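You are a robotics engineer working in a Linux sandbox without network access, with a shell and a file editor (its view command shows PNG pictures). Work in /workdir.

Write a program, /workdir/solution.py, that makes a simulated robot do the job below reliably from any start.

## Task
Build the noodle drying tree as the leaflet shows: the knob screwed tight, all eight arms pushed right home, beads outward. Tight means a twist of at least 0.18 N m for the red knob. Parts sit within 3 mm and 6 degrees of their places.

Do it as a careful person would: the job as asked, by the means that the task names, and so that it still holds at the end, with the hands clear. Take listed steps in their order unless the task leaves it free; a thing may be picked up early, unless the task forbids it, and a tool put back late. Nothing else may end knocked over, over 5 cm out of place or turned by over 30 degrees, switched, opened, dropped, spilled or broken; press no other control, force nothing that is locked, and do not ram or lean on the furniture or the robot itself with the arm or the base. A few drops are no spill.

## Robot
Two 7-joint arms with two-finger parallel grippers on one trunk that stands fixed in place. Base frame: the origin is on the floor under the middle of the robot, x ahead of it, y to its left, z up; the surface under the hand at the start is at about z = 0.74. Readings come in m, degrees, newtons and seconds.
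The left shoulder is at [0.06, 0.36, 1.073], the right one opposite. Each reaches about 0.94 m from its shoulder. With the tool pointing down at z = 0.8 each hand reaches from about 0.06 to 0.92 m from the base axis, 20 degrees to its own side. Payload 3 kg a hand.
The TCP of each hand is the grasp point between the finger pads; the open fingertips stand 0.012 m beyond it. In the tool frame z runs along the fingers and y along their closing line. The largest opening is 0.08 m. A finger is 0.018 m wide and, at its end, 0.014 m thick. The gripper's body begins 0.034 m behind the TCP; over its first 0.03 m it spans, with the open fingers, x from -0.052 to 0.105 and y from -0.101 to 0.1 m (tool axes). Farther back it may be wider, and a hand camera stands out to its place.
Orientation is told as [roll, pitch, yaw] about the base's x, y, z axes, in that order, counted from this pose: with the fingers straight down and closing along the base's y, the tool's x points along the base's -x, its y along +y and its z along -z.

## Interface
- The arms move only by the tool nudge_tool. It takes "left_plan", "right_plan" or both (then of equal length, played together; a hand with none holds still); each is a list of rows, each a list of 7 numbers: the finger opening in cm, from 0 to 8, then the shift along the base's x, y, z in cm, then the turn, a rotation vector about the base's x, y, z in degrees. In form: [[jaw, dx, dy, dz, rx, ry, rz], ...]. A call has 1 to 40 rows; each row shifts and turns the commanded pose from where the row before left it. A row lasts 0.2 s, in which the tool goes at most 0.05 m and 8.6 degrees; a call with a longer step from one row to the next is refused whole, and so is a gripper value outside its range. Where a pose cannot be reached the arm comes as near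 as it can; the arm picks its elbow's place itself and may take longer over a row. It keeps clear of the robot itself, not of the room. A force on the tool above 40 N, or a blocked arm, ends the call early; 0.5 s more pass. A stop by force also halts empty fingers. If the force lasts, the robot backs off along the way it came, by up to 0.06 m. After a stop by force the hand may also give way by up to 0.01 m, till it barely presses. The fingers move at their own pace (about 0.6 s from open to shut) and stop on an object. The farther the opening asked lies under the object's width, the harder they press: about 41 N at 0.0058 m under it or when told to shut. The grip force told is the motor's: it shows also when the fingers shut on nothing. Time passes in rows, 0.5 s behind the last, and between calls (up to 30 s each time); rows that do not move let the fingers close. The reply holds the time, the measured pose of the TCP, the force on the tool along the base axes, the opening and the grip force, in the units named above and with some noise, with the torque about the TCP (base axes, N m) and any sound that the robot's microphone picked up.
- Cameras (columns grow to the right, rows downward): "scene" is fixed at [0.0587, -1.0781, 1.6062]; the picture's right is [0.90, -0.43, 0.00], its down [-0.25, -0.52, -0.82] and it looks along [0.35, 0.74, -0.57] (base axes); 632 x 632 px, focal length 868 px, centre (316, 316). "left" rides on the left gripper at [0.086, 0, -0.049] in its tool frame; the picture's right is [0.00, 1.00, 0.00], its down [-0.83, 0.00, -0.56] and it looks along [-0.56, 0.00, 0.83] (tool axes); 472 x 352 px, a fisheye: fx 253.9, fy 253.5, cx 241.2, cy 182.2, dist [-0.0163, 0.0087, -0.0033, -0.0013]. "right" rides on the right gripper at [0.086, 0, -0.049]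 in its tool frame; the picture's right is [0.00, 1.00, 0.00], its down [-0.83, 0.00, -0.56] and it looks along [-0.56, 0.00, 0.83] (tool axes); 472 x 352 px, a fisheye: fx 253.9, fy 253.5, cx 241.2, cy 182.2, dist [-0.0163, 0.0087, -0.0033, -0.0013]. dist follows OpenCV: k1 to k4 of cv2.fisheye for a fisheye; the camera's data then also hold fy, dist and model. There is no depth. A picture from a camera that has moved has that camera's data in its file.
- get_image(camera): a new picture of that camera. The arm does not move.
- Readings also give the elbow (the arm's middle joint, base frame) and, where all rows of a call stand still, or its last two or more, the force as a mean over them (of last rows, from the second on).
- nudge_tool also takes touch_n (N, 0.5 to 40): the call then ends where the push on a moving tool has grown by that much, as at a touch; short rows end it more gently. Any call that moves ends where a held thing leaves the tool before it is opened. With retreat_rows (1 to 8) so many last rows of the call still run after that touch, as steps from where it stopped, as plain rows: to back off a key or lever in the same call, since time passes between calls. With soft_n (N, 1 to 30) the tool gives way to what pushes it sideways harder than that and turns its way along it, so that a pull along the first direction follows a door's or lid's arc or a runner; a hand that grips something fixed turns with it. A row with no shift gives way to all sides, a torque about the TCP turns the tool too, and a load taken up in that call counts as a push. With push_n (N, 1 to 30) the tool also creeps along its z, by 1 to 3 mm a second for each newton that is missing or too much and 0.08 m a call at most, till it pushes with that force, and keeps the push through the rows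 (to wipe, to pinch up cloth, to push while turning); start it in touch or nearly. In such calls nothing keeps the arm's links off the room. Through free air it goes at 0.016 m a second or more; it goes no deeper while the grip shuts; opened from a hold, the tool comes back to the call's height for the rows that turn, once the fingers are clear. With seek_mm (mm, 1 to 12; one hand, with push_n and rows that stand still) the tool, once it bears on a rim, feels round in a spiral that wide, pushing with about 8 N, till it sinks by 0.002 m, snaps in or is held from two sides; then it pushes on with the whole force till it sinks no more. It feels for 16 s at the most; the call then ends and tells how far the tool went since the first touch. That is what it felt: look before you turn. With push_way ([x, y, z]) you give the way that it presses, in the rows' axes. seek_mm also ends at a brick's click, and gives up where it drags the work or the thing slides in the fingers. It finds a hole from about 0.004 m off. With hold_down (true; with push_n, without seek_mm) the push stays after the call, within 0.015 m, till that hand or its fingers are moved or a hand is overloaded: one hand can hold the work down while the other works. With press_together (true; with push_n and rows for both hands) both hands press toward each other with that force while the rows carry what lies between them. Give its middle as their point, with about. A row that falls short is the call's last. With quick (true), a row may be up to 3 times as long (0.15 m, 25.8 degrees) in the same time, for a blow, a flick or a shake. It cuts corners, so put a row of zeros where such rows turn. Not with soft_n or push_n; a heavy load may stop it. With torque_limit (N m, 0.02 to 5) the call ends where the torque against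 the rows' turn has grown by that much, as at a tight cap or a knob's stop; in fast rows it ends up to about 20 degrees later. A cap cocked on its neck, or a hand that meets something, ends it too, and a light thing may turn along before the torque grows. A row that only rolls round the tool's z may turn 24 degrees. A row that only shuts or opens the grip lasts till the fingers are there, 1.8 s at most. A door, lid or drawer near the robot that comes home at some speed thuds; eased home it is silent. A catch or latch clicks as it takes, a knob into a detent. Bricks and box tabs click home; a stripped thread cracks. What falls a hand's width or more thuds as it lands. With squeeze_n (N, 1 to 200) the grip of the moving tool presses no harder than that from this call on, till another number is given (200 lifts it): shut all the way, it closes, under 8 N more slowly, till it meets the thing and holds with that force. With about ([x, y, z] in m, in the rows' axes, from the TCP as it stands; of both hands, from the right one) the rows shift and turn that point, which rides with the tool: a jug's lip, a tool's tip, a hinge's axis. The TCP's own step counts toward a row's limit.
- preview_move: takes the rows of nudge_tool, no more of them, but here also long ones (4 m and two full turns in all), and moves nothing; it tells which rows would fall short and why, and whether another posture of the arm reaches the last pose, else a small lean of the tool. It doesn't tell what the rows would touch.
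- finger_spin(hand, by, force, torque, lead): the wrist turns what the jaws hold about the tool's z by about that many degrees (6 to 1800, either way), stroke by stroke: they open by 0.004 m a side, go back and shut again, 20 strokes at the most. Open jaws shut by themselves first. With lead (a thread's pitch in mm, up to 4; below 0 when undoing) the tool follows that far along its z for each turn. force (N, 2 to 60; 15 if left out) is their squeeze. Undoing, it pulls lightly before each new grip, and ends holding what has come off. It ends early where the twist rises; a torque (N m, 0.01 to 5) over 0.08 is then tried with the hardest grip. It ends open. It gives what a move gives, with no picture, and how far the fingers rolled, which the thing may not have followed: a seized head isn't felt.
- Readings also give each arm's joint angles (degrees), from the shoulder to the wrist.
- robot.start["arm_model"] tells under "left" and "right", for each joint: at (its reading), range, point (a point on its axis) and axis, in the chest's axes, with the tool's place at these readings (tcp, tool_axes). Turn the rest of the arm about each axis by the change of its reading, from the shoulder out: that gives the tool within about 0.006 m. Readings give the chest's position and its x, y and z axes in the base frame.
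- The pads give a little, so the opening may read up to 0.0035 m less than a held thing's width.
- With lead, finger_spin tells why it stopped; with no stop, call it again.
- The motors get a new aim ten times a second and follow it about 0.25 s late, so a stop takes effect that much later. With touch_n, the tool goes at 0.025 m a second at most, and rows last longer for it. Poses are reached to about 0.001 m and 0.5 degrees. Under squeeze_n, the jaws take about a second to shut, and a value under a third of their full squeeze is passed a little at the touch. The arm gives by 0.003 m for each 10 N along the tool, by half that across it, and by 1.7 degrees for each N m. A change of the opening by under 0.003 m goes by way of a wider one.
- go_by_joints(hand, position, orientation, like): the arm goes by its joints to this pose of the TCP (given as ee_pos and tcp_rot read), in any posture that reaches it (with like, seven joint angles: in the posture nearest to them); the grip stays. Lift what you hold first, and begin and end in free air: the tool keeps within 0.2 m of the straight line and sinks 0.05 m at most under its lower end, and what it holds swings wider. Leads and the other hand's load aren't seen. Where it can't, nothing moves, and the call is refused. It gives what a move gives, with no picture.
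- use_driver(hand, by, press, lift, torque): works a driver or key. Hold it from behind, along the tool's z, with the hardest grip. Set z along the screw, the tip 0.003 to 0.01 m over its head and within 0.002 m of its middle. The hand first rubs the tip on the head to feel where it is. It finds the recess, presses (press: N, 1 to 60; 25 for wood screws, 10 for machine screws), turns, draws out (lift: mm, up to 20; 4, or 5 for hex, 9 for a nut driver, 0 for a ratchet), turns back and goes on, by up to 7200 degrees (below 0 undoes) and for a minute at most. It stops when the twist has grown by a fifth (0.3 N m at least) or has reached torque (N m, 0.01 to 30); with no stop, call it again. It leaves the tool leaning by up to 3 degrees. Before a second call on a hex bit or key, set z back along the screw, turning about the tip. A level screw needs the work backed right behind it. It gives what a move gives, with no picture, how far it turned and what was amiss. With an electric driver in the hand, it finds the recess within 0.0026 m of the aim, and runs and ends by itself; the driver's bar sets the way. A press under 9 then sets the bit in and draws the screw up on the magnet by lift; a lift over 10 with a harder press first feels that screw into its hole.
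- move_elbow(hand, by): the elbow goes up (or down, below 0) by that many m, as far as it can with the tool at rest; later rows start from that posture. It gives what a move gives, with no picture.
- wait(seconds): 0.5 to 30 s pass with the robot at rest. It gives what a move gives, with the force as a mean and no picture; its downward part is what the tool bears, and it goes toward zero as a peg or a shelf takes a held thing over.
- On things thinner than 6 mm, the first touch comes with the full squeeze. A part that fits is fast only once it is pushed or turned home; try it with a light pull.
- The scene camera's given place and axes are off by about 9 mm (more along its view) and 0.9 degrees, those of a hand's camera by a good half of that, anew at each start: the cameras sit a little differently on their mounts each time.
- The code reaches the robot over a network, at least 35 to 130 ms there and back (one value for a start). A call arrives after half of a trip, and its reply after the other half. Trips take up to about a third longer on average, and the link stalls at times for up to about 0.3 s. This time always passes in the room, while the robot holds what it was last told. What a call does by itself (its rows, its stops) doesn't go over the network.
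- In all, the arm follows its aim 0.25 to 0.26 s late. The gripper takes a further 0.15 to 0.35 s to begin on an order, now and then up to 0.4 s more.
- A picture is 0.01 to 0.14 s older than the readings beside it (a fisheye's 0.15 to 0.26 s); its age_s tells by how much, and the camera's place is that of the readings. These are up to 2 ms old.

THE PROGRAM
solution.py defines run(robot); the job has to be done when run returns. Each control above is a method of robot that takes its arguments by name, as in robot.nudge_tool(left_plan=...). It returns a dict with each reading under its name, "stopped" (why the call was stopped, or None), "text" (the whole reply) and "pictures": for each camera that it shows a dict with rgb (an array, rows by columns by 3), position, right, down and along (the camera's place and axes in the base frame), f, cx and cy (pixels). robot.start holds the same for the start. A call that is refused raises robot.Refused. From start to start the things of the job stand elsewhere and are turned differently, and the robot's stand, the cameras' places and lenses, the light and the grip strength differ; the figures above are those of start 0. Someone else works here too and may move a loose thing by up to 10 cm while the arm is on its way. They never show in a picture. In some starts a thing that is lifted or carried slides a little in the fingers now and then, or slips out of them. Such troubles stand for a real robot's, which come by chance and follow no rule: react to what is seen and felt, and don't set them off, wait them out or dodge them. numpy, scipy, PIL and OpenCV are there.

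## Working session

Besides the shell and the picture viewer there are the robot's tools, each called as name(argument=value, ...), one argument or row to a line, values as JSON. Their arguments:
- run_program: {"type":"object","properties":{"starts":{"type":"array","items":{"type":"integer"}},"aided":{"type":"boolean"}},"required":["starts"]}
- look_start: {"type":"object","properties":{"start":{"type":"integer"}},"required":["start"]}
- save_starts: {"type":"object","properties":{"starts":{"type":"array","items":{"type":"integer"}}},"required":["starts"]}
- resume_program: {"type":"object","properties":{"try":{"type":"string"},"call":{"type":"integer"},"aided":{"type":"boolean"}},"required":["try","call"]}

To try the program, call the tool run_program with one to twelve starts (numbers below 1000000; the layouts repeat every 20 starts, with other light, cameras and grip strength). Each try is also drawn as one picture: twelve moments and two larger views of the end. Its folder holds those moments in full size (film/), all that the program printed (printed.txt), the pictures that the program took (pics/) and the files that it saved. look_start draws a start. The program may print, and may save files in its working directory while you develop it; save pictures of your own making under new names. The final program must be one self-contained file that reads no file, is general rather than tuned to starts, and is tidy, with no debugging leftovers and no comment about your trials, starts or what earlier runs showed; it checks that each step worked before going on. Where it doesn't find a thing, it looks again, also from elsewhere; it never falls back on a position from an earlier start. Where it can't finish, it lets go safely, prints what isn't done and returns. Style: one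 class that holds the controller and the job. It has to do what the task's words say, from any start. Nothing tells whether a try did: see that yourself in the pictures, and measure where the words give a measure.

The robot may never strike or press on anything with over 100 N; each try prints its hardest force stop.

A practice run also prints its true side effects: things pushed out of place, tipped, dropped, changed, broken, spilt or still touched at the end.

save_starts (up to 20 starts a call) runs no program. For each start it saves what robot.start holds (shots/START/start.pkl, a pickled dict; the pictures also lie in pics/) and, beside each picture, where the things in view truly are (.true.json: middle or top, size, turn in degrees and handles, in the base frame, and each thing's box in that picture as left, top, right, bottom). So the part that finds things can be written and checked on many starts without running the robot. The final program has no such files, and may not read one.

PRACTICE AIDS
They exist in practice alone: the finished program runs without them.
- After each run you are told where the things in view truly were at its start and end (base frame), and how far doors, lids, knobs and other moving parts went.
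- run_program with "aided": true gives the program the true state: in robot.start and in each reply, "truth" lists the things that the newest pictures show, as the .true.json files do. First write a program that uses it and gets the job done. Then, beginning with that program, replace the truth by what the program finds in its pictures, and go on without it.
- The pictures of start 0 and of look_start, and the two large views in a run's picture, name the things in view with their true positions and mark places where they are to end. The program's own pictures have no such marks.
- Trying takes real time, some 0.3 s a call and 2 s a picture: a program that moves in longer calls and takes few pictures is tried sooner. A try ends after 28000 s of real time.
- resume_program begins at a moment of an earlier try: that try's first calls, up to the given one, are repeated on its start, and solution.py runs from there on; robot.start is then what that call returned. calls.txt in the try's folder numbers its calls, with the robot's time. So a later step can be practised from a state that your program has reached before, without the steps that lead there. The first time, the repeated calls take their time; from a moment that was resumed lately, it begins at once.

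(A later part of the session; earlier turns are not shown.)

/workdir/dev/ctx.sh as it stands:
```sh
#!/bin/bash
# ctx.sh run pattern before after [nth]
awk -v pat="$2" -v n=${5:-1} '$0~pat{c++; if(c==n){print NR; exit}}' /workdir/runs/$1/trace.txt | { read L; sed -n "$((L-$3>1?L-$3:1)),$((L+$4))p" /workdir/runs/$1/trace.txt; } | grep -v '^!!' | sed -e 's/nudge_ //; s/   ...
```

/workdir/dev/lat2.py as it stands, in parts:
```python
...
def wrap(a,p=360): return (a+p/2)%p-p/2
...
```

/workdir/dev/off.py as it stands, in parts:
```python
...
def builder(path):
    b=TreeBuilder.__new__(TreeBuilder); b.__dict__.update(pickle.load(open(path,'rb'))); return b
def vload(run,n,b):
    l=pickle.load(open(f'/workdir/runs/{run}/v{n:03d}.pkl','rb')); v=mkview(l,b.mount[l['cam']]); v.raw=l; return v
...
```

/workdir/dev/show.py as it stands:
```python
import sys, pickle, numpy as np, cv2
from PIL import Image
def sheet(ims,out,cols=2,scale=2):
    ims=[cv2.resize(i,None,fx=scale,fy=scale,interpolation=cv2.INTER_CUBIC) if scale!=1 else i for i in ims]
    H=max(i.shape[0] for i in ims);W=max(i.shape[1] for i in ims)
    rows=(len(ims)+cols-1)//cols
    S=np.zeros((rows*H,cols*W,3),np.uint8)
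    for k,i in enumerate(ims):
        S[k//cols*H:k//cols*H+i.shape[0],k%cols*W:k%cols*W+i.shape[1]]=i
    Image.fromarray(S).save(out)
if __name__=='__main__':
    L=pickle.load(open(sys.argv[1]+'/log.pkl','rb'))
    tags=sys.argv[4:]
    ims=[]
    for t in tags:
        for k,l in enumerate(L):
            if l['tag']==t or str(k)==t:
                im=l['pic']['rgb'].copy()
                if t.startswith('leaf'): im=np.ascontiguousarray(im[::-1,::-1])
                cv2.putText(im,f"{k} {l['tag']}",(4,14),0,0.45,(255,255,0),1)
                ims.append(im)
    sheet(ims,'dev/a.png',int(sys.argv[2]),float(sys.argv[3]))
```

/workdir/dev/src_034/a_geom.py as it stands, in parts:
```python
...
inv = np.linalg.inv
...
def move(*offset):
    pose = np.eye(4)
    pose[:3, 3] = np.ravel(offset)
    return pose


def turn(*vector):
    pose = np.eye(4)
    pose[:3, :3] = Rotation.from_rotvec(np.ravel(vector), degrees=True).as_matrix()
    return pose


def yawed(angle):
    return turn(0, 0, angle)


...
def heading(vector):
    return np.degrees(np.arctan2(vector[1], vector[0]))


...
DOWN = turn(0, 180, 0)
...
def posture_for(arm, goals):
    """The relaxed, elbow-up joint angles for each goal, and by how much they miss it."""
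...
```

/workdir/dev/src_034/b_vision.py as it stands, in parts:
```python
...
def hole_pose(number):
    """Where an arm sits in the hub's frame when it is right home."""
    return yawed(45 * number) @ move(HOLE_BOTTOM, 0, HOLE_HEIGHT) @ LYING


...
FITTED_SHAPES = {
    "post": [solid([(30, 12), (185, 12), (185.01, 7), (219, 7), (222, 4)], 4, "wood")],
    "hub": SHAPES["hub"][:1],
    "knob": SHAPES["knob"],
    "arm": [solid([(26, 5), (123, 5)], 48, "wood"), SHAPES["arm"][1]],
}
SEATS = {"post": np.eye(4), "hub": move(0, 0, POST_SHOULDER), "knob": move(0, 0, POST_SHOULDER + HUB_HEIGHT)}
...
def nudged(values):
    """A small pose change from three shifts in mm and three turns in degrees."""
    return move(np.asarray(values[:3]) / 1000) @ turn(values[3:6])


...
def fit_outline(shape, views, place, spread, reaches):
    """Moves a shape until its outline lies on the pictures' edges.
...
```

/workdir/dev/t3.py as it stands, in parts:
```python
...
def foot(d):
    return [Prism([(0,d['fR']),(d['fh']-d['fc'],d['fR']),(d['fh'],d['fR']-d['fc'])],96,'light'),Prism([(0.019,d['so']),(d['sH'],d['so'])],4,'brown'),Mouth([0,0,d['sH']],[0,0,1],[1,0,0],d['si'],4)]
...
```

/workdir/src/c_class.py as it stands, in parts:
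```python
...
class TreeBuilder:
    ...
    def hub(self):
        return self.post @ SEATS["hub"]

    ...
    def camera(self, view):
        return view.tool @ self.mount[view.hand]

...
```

```bash
cd /workdir; cat > dev/yw.py <<'EOF'
exec(open('/workdir/dev/off.py').read())
import re
PIV=0.012
def rods(b,views,post):
    out=[]
    for hole in range(8):
        start=post@SEATS['hub']@hole_pose(hole)@move(0,0,PIV)@turn(0,1.9,0)
        fit=fit_outline(FITTED_SHAPES['arm'],views,lambda x,v: inv(b.camera(v))@start@nudged(x)@move(0,0,-PIV),(0.1,2,3,3,0.1,0.1),(10,5,3,2))
        out.append([fit.values[1],fit.values[3],fit.values[2],fit.support])
    return np.array(out)
res=[]
for run in sorted(sum((glob.glob('/workdir/runs/'+p+'*') for p in sys.argv[1:]),[])):
    vs=sorted(glob.glob(run+'/v*.pkl')); name=run.split('/')[-1]
    if not vs or 'is built' not in open(run+'/printed.txt').read(): continue
    steps=sorted(glob.glob(run+'/step*.pkl'))
    if not steps: continue
    b=builder(steps[-1]); views=[vload(name,n,b) for n in range(len(vs)-3,len(vs)+1)]
    T=views[-1].raw['truth']; hub=[t for t in T if t['name']=='green hub'][0]; foot=[t for t in T if t['name']=='marble foot']
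    post=b.post; y0=heading(post[:3,0]); ty=y0-wrap(y0-hub['yaw'],90)
    r=rods(b,views,post); d=np.degrees(r[:,0].mean()/26)
    post=post@yawed(d); r2=rods(b,views,post); d2=np.degrees(r2[:,0].mean()/26)
    fy=y0-wrap(y0-heading(b.foot[:3,0]),90)
    print(name.ljust(12),f"old {y0-ty:+.1f} roots {y0+d+d2-ty:+.1f} ({d2:+.1f}) foot {fy-ty:+.1f} footerr {wrap(fy-foot[0]['yaw'],90) if foot else 9:+.1f}",'y',r2[:,0],'sup',r2[:,3].min().round(2))
    res.append([y0-ty,y0+d+d2-ty,fy-ty])
res=np.array(res); print(res.mean(0),res.std(0))
EOF
python3 dev/yw.py 026 027 029 030 033 036 037
```

```text
026_start3   old -0.8 roots -0.9 (+0.0) foot -0.1 footerr -0.1 y [ 0.23 -0.14  0.08  0.26  0.11 -0.3  -0.1  -0.13] sup 0.75
026_start7   old +0.3 roots +0.5 (+0.0) foot +0.7 footerr -0.3 y [ 0.09  0.27 -0.22  0.3  -0.17  0.08 -0.26 -0.09] sup 0.77
026_start8   old -0.9 roots -0.2 (+0.0) foot +0.1 footerr +0.1 y [ 0.15  0.17  0.45 -0.13 -0.15 -0.22 -0.25  0.04] sup 0.77
027_start10  old +1.8 roots -0.1 (-0.0) foot -0.3 footerr -0.3 y [ 0.02 -0.25 -0.05  0.25  0.16 -0.23  0.01  0.  ] sup 0.76
027_start11  old -0.3 roots +0.2 (+0.0) foot -0.0 footerr -0.0 y [-0.21 -0.48  0.08 -0.24  0.15  0.59  0.09  0.03] sup 0.73
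027_start12  old +0.9 roots +0.1 (-0.0) foot +0.3 footerr +0.3 y [ 0.14 -0.   -0.37  0.38 -0.36  0.29  0.07 -0.24] sup 0.74
027_start6   old -0.3 roots +0.5 (+0.0) foot +0.4 footerr -0.6 y [-0.31  0.44  0.43  0.56 -0.11 -0.45 -0.37 -0.16] sup 0.71
027_start9   old -0.1 roots +0.4 (+0.0) foot +0.4 footerr -0.6 y [ 0.29  0.19  0.23  0.03 -0.13 -0.2  -0.17 -0.2 ] sup 0.7
029_start14  old -0.2 roots -0.4 (-0.0) foot -0.5 footerr +0.5 y [-0.2  -0.06 -0.25  0.2  -0.57  0.24  0.44  0.18] sup 0.57
030_start15  old -1.1 roots -0.1 (+0.0) foot +0.3 footerr +0.3 y [-0.34 -0.22 -0.12 -0.01  0.42  0.35  0.08 -0.08] sup 0.72
030_start16  old -0.7 roots -0.3 (+0.0) foot -0.5 footerr -0.5 y [ 0.03 -0.51  0.04  0.23  0.11  0.33  0.01 -0.2 ] sup 0.74
030_start17  old +0.3 roots -0.2 (-0.0) foot -0.6 footerr +0.4 y [-0.02  0.13 -0.09  0.01  0.07 -0.14  0.05 -0.04] sup 0.73
030_start18  old -2.2 roots -0.7 (+0.0) foot +0.1 footerr +0.1 y [-0.13 -0.37  0.32  0.6   0.57 -0.14 -0.43 -0.27] sup 0.74
030_start19  old -1.3 roots +0.1 (+0.0) foot +0.1 footerr +0.1 y [ 0.11  0.13 -0.17 -0.23 -0.28 -0.06  0.31  0.31] sup 0.73
030_start4   old +0.6 roots +0.2 (-0.0) foot +0.3 footerr +0.3 y [ 0.04 -0.47 -0.01 -0.3   0.06 -0.02  0.27  0.39] sup 0.73
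033_start24  old +0.8 roots +0.1 (-0.0) foot +0.5 footerr +0.5 y [-0.56 -0.45  0.22  0.16  0.38 -0.04  0.1   0.14] sup 0.73
033_start26  old -0.3 roots -0.4 (+0.0) foot -0.3 footerr +0.7 y [ 0.18  0.1  -0.47 -0.06 -0.13 -0.05  0.31  0.13] sup 0.72
033_start28  old -0.9 roots -0.6 (+0.0) foot -0.1 footerr -0.1 y [ 0.06  0.33  0.28  0.13 -0.17  0.05 -0.27 -0.4 ] sup 0.75
033_start33  old -0.2 roots +0.1 (+0.0) foot +0.3 footerr +0.3 y [ 0.02  0.2  -0.2   0.34 -0.05 -0.24 -0.38  0.34] sup 0.7
033_start45  old -1.2 roots +0.1 (+0.1) foot +0.1 footerr +0.1 y [-0.14 -0.21  0.21 -0.07  0.62  0.11 -0.21 -0.11] sup 0.72
036_start29  old +0.6 roots +0.8 (-0.0) foot +0.2 footerr -0.8 y [-0.12 -0.33 -0.51 -0.16  0.4   0.61  0.02  0.07] sup 0.72
036_start30  old +0.3 roots +0.8 (+0.0) foot +0.1 footerr +0.1 y [-0.09  0.17  0.02 -0.11  0.08  0.12  0.04 -0.19] sup 0.76
036_start31  old -1.6 roots -0.2 (+0.0) foot +0.6 footerr +0.6 y [ 0.04  0.22 -0.12  0.17  0.01 -0.11 -0.36  0.28] sup 0.71
037_start40  old -1.3 roots +0.2 (+0.1) foot +0.6 footerr +0.6 y [ 0.37  0.15 -0.19 -0.21 -0.14 -0.09  0.21  0.09] sup 0.67
037_start41  old +0.1 roots -0.2 (-0.0) foot -0.1 footerr -0.1 y [-0.24 -0.36  0.07  0.01  0.33  0.1   0.14 -0.08] sup 0.69
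037_start42  old -1.7 roots -0.4 (+0.0) foot -0.7 footerr -0.7 y [-0.13 -0.31  0.43  0.55  0.02 -0.18 -0.28 -0.01] sup 0.75
037_start43  old +2.5 roots +0.5 (-0.1) foot +0.6 footerr -0.4 y [ 0.25 -0.01  0.02  0.17  0.37 -0.62 -0.17 -0.24] sup 0.71
037_start46  old -0.4 roots +0.1 (+0.0) foot +0.6 footerr +0.6 y [ 0.04  0.32  0.03 -0.26 -0.13 -0.14  0.05  0.09] sup 0.71
037_start47  old +0.4 roots +0.3 (-0.0) foot +0.4 footerr -0.6 y [-0.24 -0.11  0.09 -0.15  0.13  0.14 -0.07  0.2 ] sup 0.74
037_start48  old -1.2 roots -0.0 (+0.0) foot +0.2 footerr +0.2 y [ 0.06 -0.14  0.2  -0.22  0.02  0.03  0.32 -0.2 ] sup 0.76
037_start49  old +2.1 roots +0.5 (-0.0) foot +0.9 footerr -0.1 y [-0.11  0.   -0.01  0.17  0.02 -0.25 -0.03  0.15] sup 0.77
037_start50  old +0.3 roots +0.2 (+0.0) foot -0.1 footerr -0.1 y [-0.15  0.08  0.09  0.12  0.24 -0.16  0.07 -0.3 ] sup 0.78
[-0.18  0.03  0.13] [1.07 0.4  0.39]
```

```bash
cd /workdir; grep -c "found no way" runs/*/trace.txt | grep -v ":0"; for r in 030_start4 033_start24 037_start44; do echo == $r; Q=1 W=150 dev/ctx.sh $r "choose_grip knob" 0 22 | grep -v "^refine\|picture\|^route\|see_\|measure"; done; python3 - <<'EOF'
exec(open('/workdir/dev/off.py').read())
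b=builder('/workdir/runs/037_start44/stock.pkl'); a=b.arms['right']; print(a.low,a.high)
for r in (0.3,0.4,0.45,0.5,0.55,0.6):
    print(r,[posture_for(a,(move(0.06+r,-0.36,z)@DOWN)[None])[0][0].round() for z in (1.14,0.76)])
EOF
```

```text
runs/037_start44/trace.txt:15
== 030_start4
choose_grip knob right grip [ 0.6 -0.6 22.9]z[-0.15 0.15 -0.98]x-45.0 seat 0 
 #221 t350 r n20 p[ 293.1 -528.3 821.4] F[0.2, -0.5, 0.2] w0.0559 q[ 42 -25 -92 165 -46 37 -140] 
 #223 t353 r n10 p[ 315.8 -519.3 1139.5] F[0.7, 0.2, 0.3] w0.0559 q[ 20 -54 -39 141 -23 95 -138] 
 #224 t357 go_by_ r n0 p[ 360.4 -500.3 1140.4] F[-0.1, 0.1, -0.1] w0.0559 q[-17 -42 -6 146 -4 76 -21] 
unwind right 
 #226 t364 r n31 p[ 295.4 -529.9 822.3] F[0.7, 0.2, -0.2] w0.0559 q[ 42 -20 -90 166 -39 33 -145] 
 #227 t365 move_e r n0 p[ 296.2 -529.7 822.7] F[1.1, 0.0, -1.0] w0.0559 q[ 36 -10 -79 167 -19 28 -159] {'by': 0.022774191071712524} 
 #230 t368 r n8 p[ 295.2 -529.8 790.9] F[-0.8, 0.7, -0.1] w0.0559 q[ 77 -12 -122 166 -26 22 -154] {'tn': 6} 
 #231 t371 r n9 p[ 295.3 -529.2 764.3] F[-0.1, -0.4, 0.3] w0.0559 q[ 90 -19 -139 163 -42 20 -143] {'tn': 3} 
 #232 t373 r n4 p[ 295.2 -529.2 764.2] F[0.6, 0.2, -0.2] w0.031 q[ 90 -19 -139 163 -42 20 -143] 
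 #233 t375 r n7 p[ 294.6 -529.6 804. ] F[0.5, 0.2, -0.6] w0.031 q[ 67 -7 -108 167 -14 23 -162] 
 #235 t379 r n13 p[ 316.5 -521. 1142.4] F[1.2, -0.3, -0.5] w0.031 q[ 9 -48 -32 141 -16 92 -146] 
 #236 t382 go_by_ r n0 p[ 360.3 -499.7 1139.8] F[-0.4, 0.3, -0.2] w0.031 q[-18 -42 -6 146 -4 76 -21] 
unwind right 
 #238 t388 r n23 p[ 327.3 -161.6 1064.2] F[0.3, 0.9, -0.7] w0.031 q[ 46 -36 -13 153 3 68 -116] 
 #241 t391 r n7 p[ 327.1 -162.1 1034.4] F[0.0, 1.1, -0.2] w0.031 q[ 46 -34 -14 156 4 63 -117] {'tn': 5} 
== 033_start24
choose_grip knob right grip [ 0.6 -0.6 22.9]z[-0.15 0.15 -0.98]x135.0 seat 0 
 #215 t340 r n40 p[ 294. -531.6 936.1] F[0.1, 0.3, 0.2] w0.056 q[-30 -27 -8 166 -2 53 9] 
 #216 t342 r n6 p[ 294.2 -530.5 823.4] F[-0.2, -0.3, 0.4] w0.056 q[-28 -3 -9 168 2 27 6] 
 #219 t345 r n8 p[ 293. -531.2 790.4] F[-1.0, -0.8, -0.4] w0.056 q[-27 5 -8 167 8 20 2] {'tn': 6} 
 #220 t346 r n2 p[ 294.8 -530.7 790.2] F[-0.5, -1.2, 0.3] w0.056 q[-27 6 -8 167 8 20 2] 
 #221 t348 r n9 p[ 295.8 -532. 762.6] F[1.1, 0.4, -0.6] w0.056 q[-28 13 -5 165 13 14 -2] {'tn': 3} 
 #222 t350 r n4 p[ 295.8 -532. 762.5] F[1.8, 0.8, -0.1] w0.0307 q[-28 13 -5 165 13 14 -2] 
 #223 t352 r n7 p[ 294.9 -530.5 802.6] F[0.7, -0.5, -0.8] w0.0312 q[-26 2 -9 167 6 22 3] 
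 #225 t359 r n30 p[ 325.6 -164. 1061.5] F[-0.8, -0.4, 0.0] w0.0312 q[-10 -44 36 151 34 79 36] 
 #226 t360 move_e r n0 p[ 325.6 -164.2 1061.3] F[0.4, 0.3, -0.7] w0.0312 q[ 15 -37 14 153 19 71 49] {'by': 0.031709166697964974} 
 #229 t364 r n8 p[ 326.1 -163. 1032.6] F[1.0, 0.2, -0.9] w0.0308 q[ 16 -34 15 155 20 66 48] {'tn': 5} 
 #232 t366 r n2 p[ 326.1 -163. 1032.7] F[0.2, 0.1, -0.6] w0.0311 q[ 16 -34 15 155 20 66 48] {'tn': 5} 
 #234 t369 r n3 p[ 325.7 -163.2 1026.3] F[0.1, -0.6, 0.7] w0.0309 q[ 16 -34 15 156 21 65 48] {'tn': 6} 
 #235 t370 r n2 p[ 325.8 -163.1 1025.1] F[0.3, -0.3, -0.3] w0.031 q[ 16 -34 15 156 21 65 48] 
shortfall 14.9 
== 037_start44
choose_grip knob right grip [ 0.6 -0.6 22.9]z[-0.15 0.15 -0.98]x-45.0 seat 0 
 #210 t327 r n21 p[ 294.8 -530.5 823. ] F[0.2, -0.2, 0.3] w0.0557 q[ 40 -40 -95 163 -61 48 -130] 
 #212 t330 r n10 p[ 313.3 -522.9 1137.6] F[-0.5, -0.2, -1.0] w0.0557 q[ 25 -58 -42 141 -26 97 -134] 
 #213 t333 go_by_ r n0 p[ 359.9 -500.3 1140.1] F[0.1, -0.8, -0.1] w0.0557 q[-17 -42 -6 146 -4 76 -21] 
unwind right 
 #215 t340 r n30 p[ 296.1 -529.8 822.4] F[-0.2, 0.2, 0.4] w0.0557 q[ 42 -20 -91 165 -39 34 -144] 
 #216 t341 move_e r n0 p[ 296.1 -529.5 822.4] F[0.8, -1.1, 0.4] w0.0557 q[ 35 -9 -77 167 -16 28 -160] {'by': 0.023894793110209367} 
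 #220 t345 r n8 p[ 295.9 -530.5 791.1] F[0.2, -0.3, -1.3] w0.0557 q[ 77 -12 -122 165 -26 23 -153] {'tn': 6} 
 #221 t346 r n2 p[ 294.7 -530.9 790.1] F[-0.2, -0.4, 1.0] w0.0557 q[ 78 -12 -123 166 -28 22 -153] 
 #222 t349 r n9 p[ 294.1 -530.4 761.7] F[0.0, 0.2, -0.4] w0.0557 q[ 90 -19 -140 163 -43 19 -141] {'tn': 3} 
 #223 t351 r n4 p[ 294. -530.4 761.6] F[-0.1, 0.3, 0.1] w0.031 q[ 90 -19 -140 163 -43 19 -141] 
 #224 t352 r n7 p[ 293.9 -531.2 802.2] F[0.3, -0.6, -0.6] w0.031 q[ 68 -8 -111 167 -17 23 -160] 
 #226 t356 r n13 p[ 315.4 -521.9 1140.3] F[-0.5, 0.3, 0.5] w0.031 q[ 97 50 -144 141 24 96 -195] 
SETBACK Refused('it found no way there; nothing moved') ['fit_knob', 'carry_on', 'line_up', 'travel', 'unwind', 'call', '_answer']
STEP call 227 t356
SETBACK Refused('it found no way there; nothing moved') ['put_back', 'travel', 'unwind', 'call', '_answer']
STEP call 228 t356
[-164.  -99. -164.    6. -164.  -33. -209.] [164.  99. 164. 174. 164. 179. 119.]
0.3 [array([  0., -48.,   0., 150.,   0.,  78.,   0.]), array([  0.,  15.,   0., 170.,  -0.,  -5.,   0.])]
0.4 [array([  0., -28.,   0., 137.,   0.,  72.,   0.]), array([  0.,  21.,   0., 153.,  -0.,   6.,   0.])]
0.45 [array([  0., -19.,   0., 129.,   0.,  70.,   0.]), array([  0.,  24.,   0., 144.,  -0.,  11.,   0.])]
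0.5 [array([  0., -11.,   0., 120.,   0.,  70.,   0.]), array([  0.,  29.,   0., 135.,  -0.,  17.,   0.])]
0.55 [array([  0.,  -2.,   0., 111.,  -0.,  71.,   0.]), array([  0.,  33.,   0., 125.,  -0.,  22.,   0.])]
0.6 [array([ 0.,  7.,  0., 99., -0., 74.,  0.]), array([  0.,  38.,   0., 114.,  -0.,  28.,   0.])]
```

```bash
cd /workdir && ls && wc -l src/* && cat dev/mk.sh dev/final.sh && ls dev && ls -d runs/* 2>/dev/null | tail -30
```

```text
dev
pics
runs
shots
solution.py
src
start0
  243 src/a_geom.py
  364 src/b_vision.py
  544 src/c_class.py
  509 src/d_job.py
 1660 total
#!/bin/bash
cd /workdir; cat src/a_geom.py src/b_vision.py src/c_class.py $(ls src/d_*.py 2>/dev/null) dev/hooks.py dev/$1.py > solution.py; python3 -c "exec(open('/workdir/solution.py').read().split('# ---- development hooks')[0])"
#!/bin/bash
cd /workdir; cat src/a_geom.py src/b_vision.py src/c_class.py src/d_job.py > solution.py
printf '\n\ndef run(robot):\n    TreeBuilder(robot).build()\n' >> solution.py
python3 -c "import solution" && rm -rf __pycache__ && wc -l solution.py
D.pkl
Dl.pkl
a.png
b.png
base.py
base2.py
bd.py
c1.py
cam.py
cl.py
ctx.sh
e1.py
e10.py
e11.py
e12.py
e2.py
e3.py
e4.py
e5.py
e6.py
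e7.py
e8.py
e9.py
ed.py
eng.py
final.sh
final_031.py
h1.py
h2.py
hooks.py
ih.py
k1.py
k2.py
kn.py
lat.py
lat2.py
lay.pkl
lay.py
lv.py
lv0.py
m0.png
m12.png
m18.png
m6.png
mk.sh
mont.py
mv.py
off.py
off0r.npy
pl.py
q.py
r1.py
r10.py
r2.py
r3.py
r4.py
r5.py
r6.py
r7.py
r8.py
r9.py
res.sh
rv.py
sc.py
show.py
src_026
src_031
src_034
t1.py
t2.py
t3.py
t4.py
t5.py
t6.py
t7.py
tr.sh
unused.py
v1.py
v2.py
vv.py
yw.py
runs/032_start4
runs/033_start24
runs/033_start26
runs/033_start28
runs/033_start30
runs/033_start33
runs/033_start45
runs/034_start23
runs/034_start27
runs/034_start29
runs/034_start30
runs/034_start31
runs/034_start32
runs/035_start30
runs/036_start23
runs/036_start29
runs/036_start30
runs/036_start31
runs/037_start40
runs/037_start41
runs/037_start42
runs/037_start43
runs/037_start44
runs/037_start46
runs/037_start47
runs/037_start48
runs/037_start49
runs/037_start50
runs/038_start47
runs/039_start47
```

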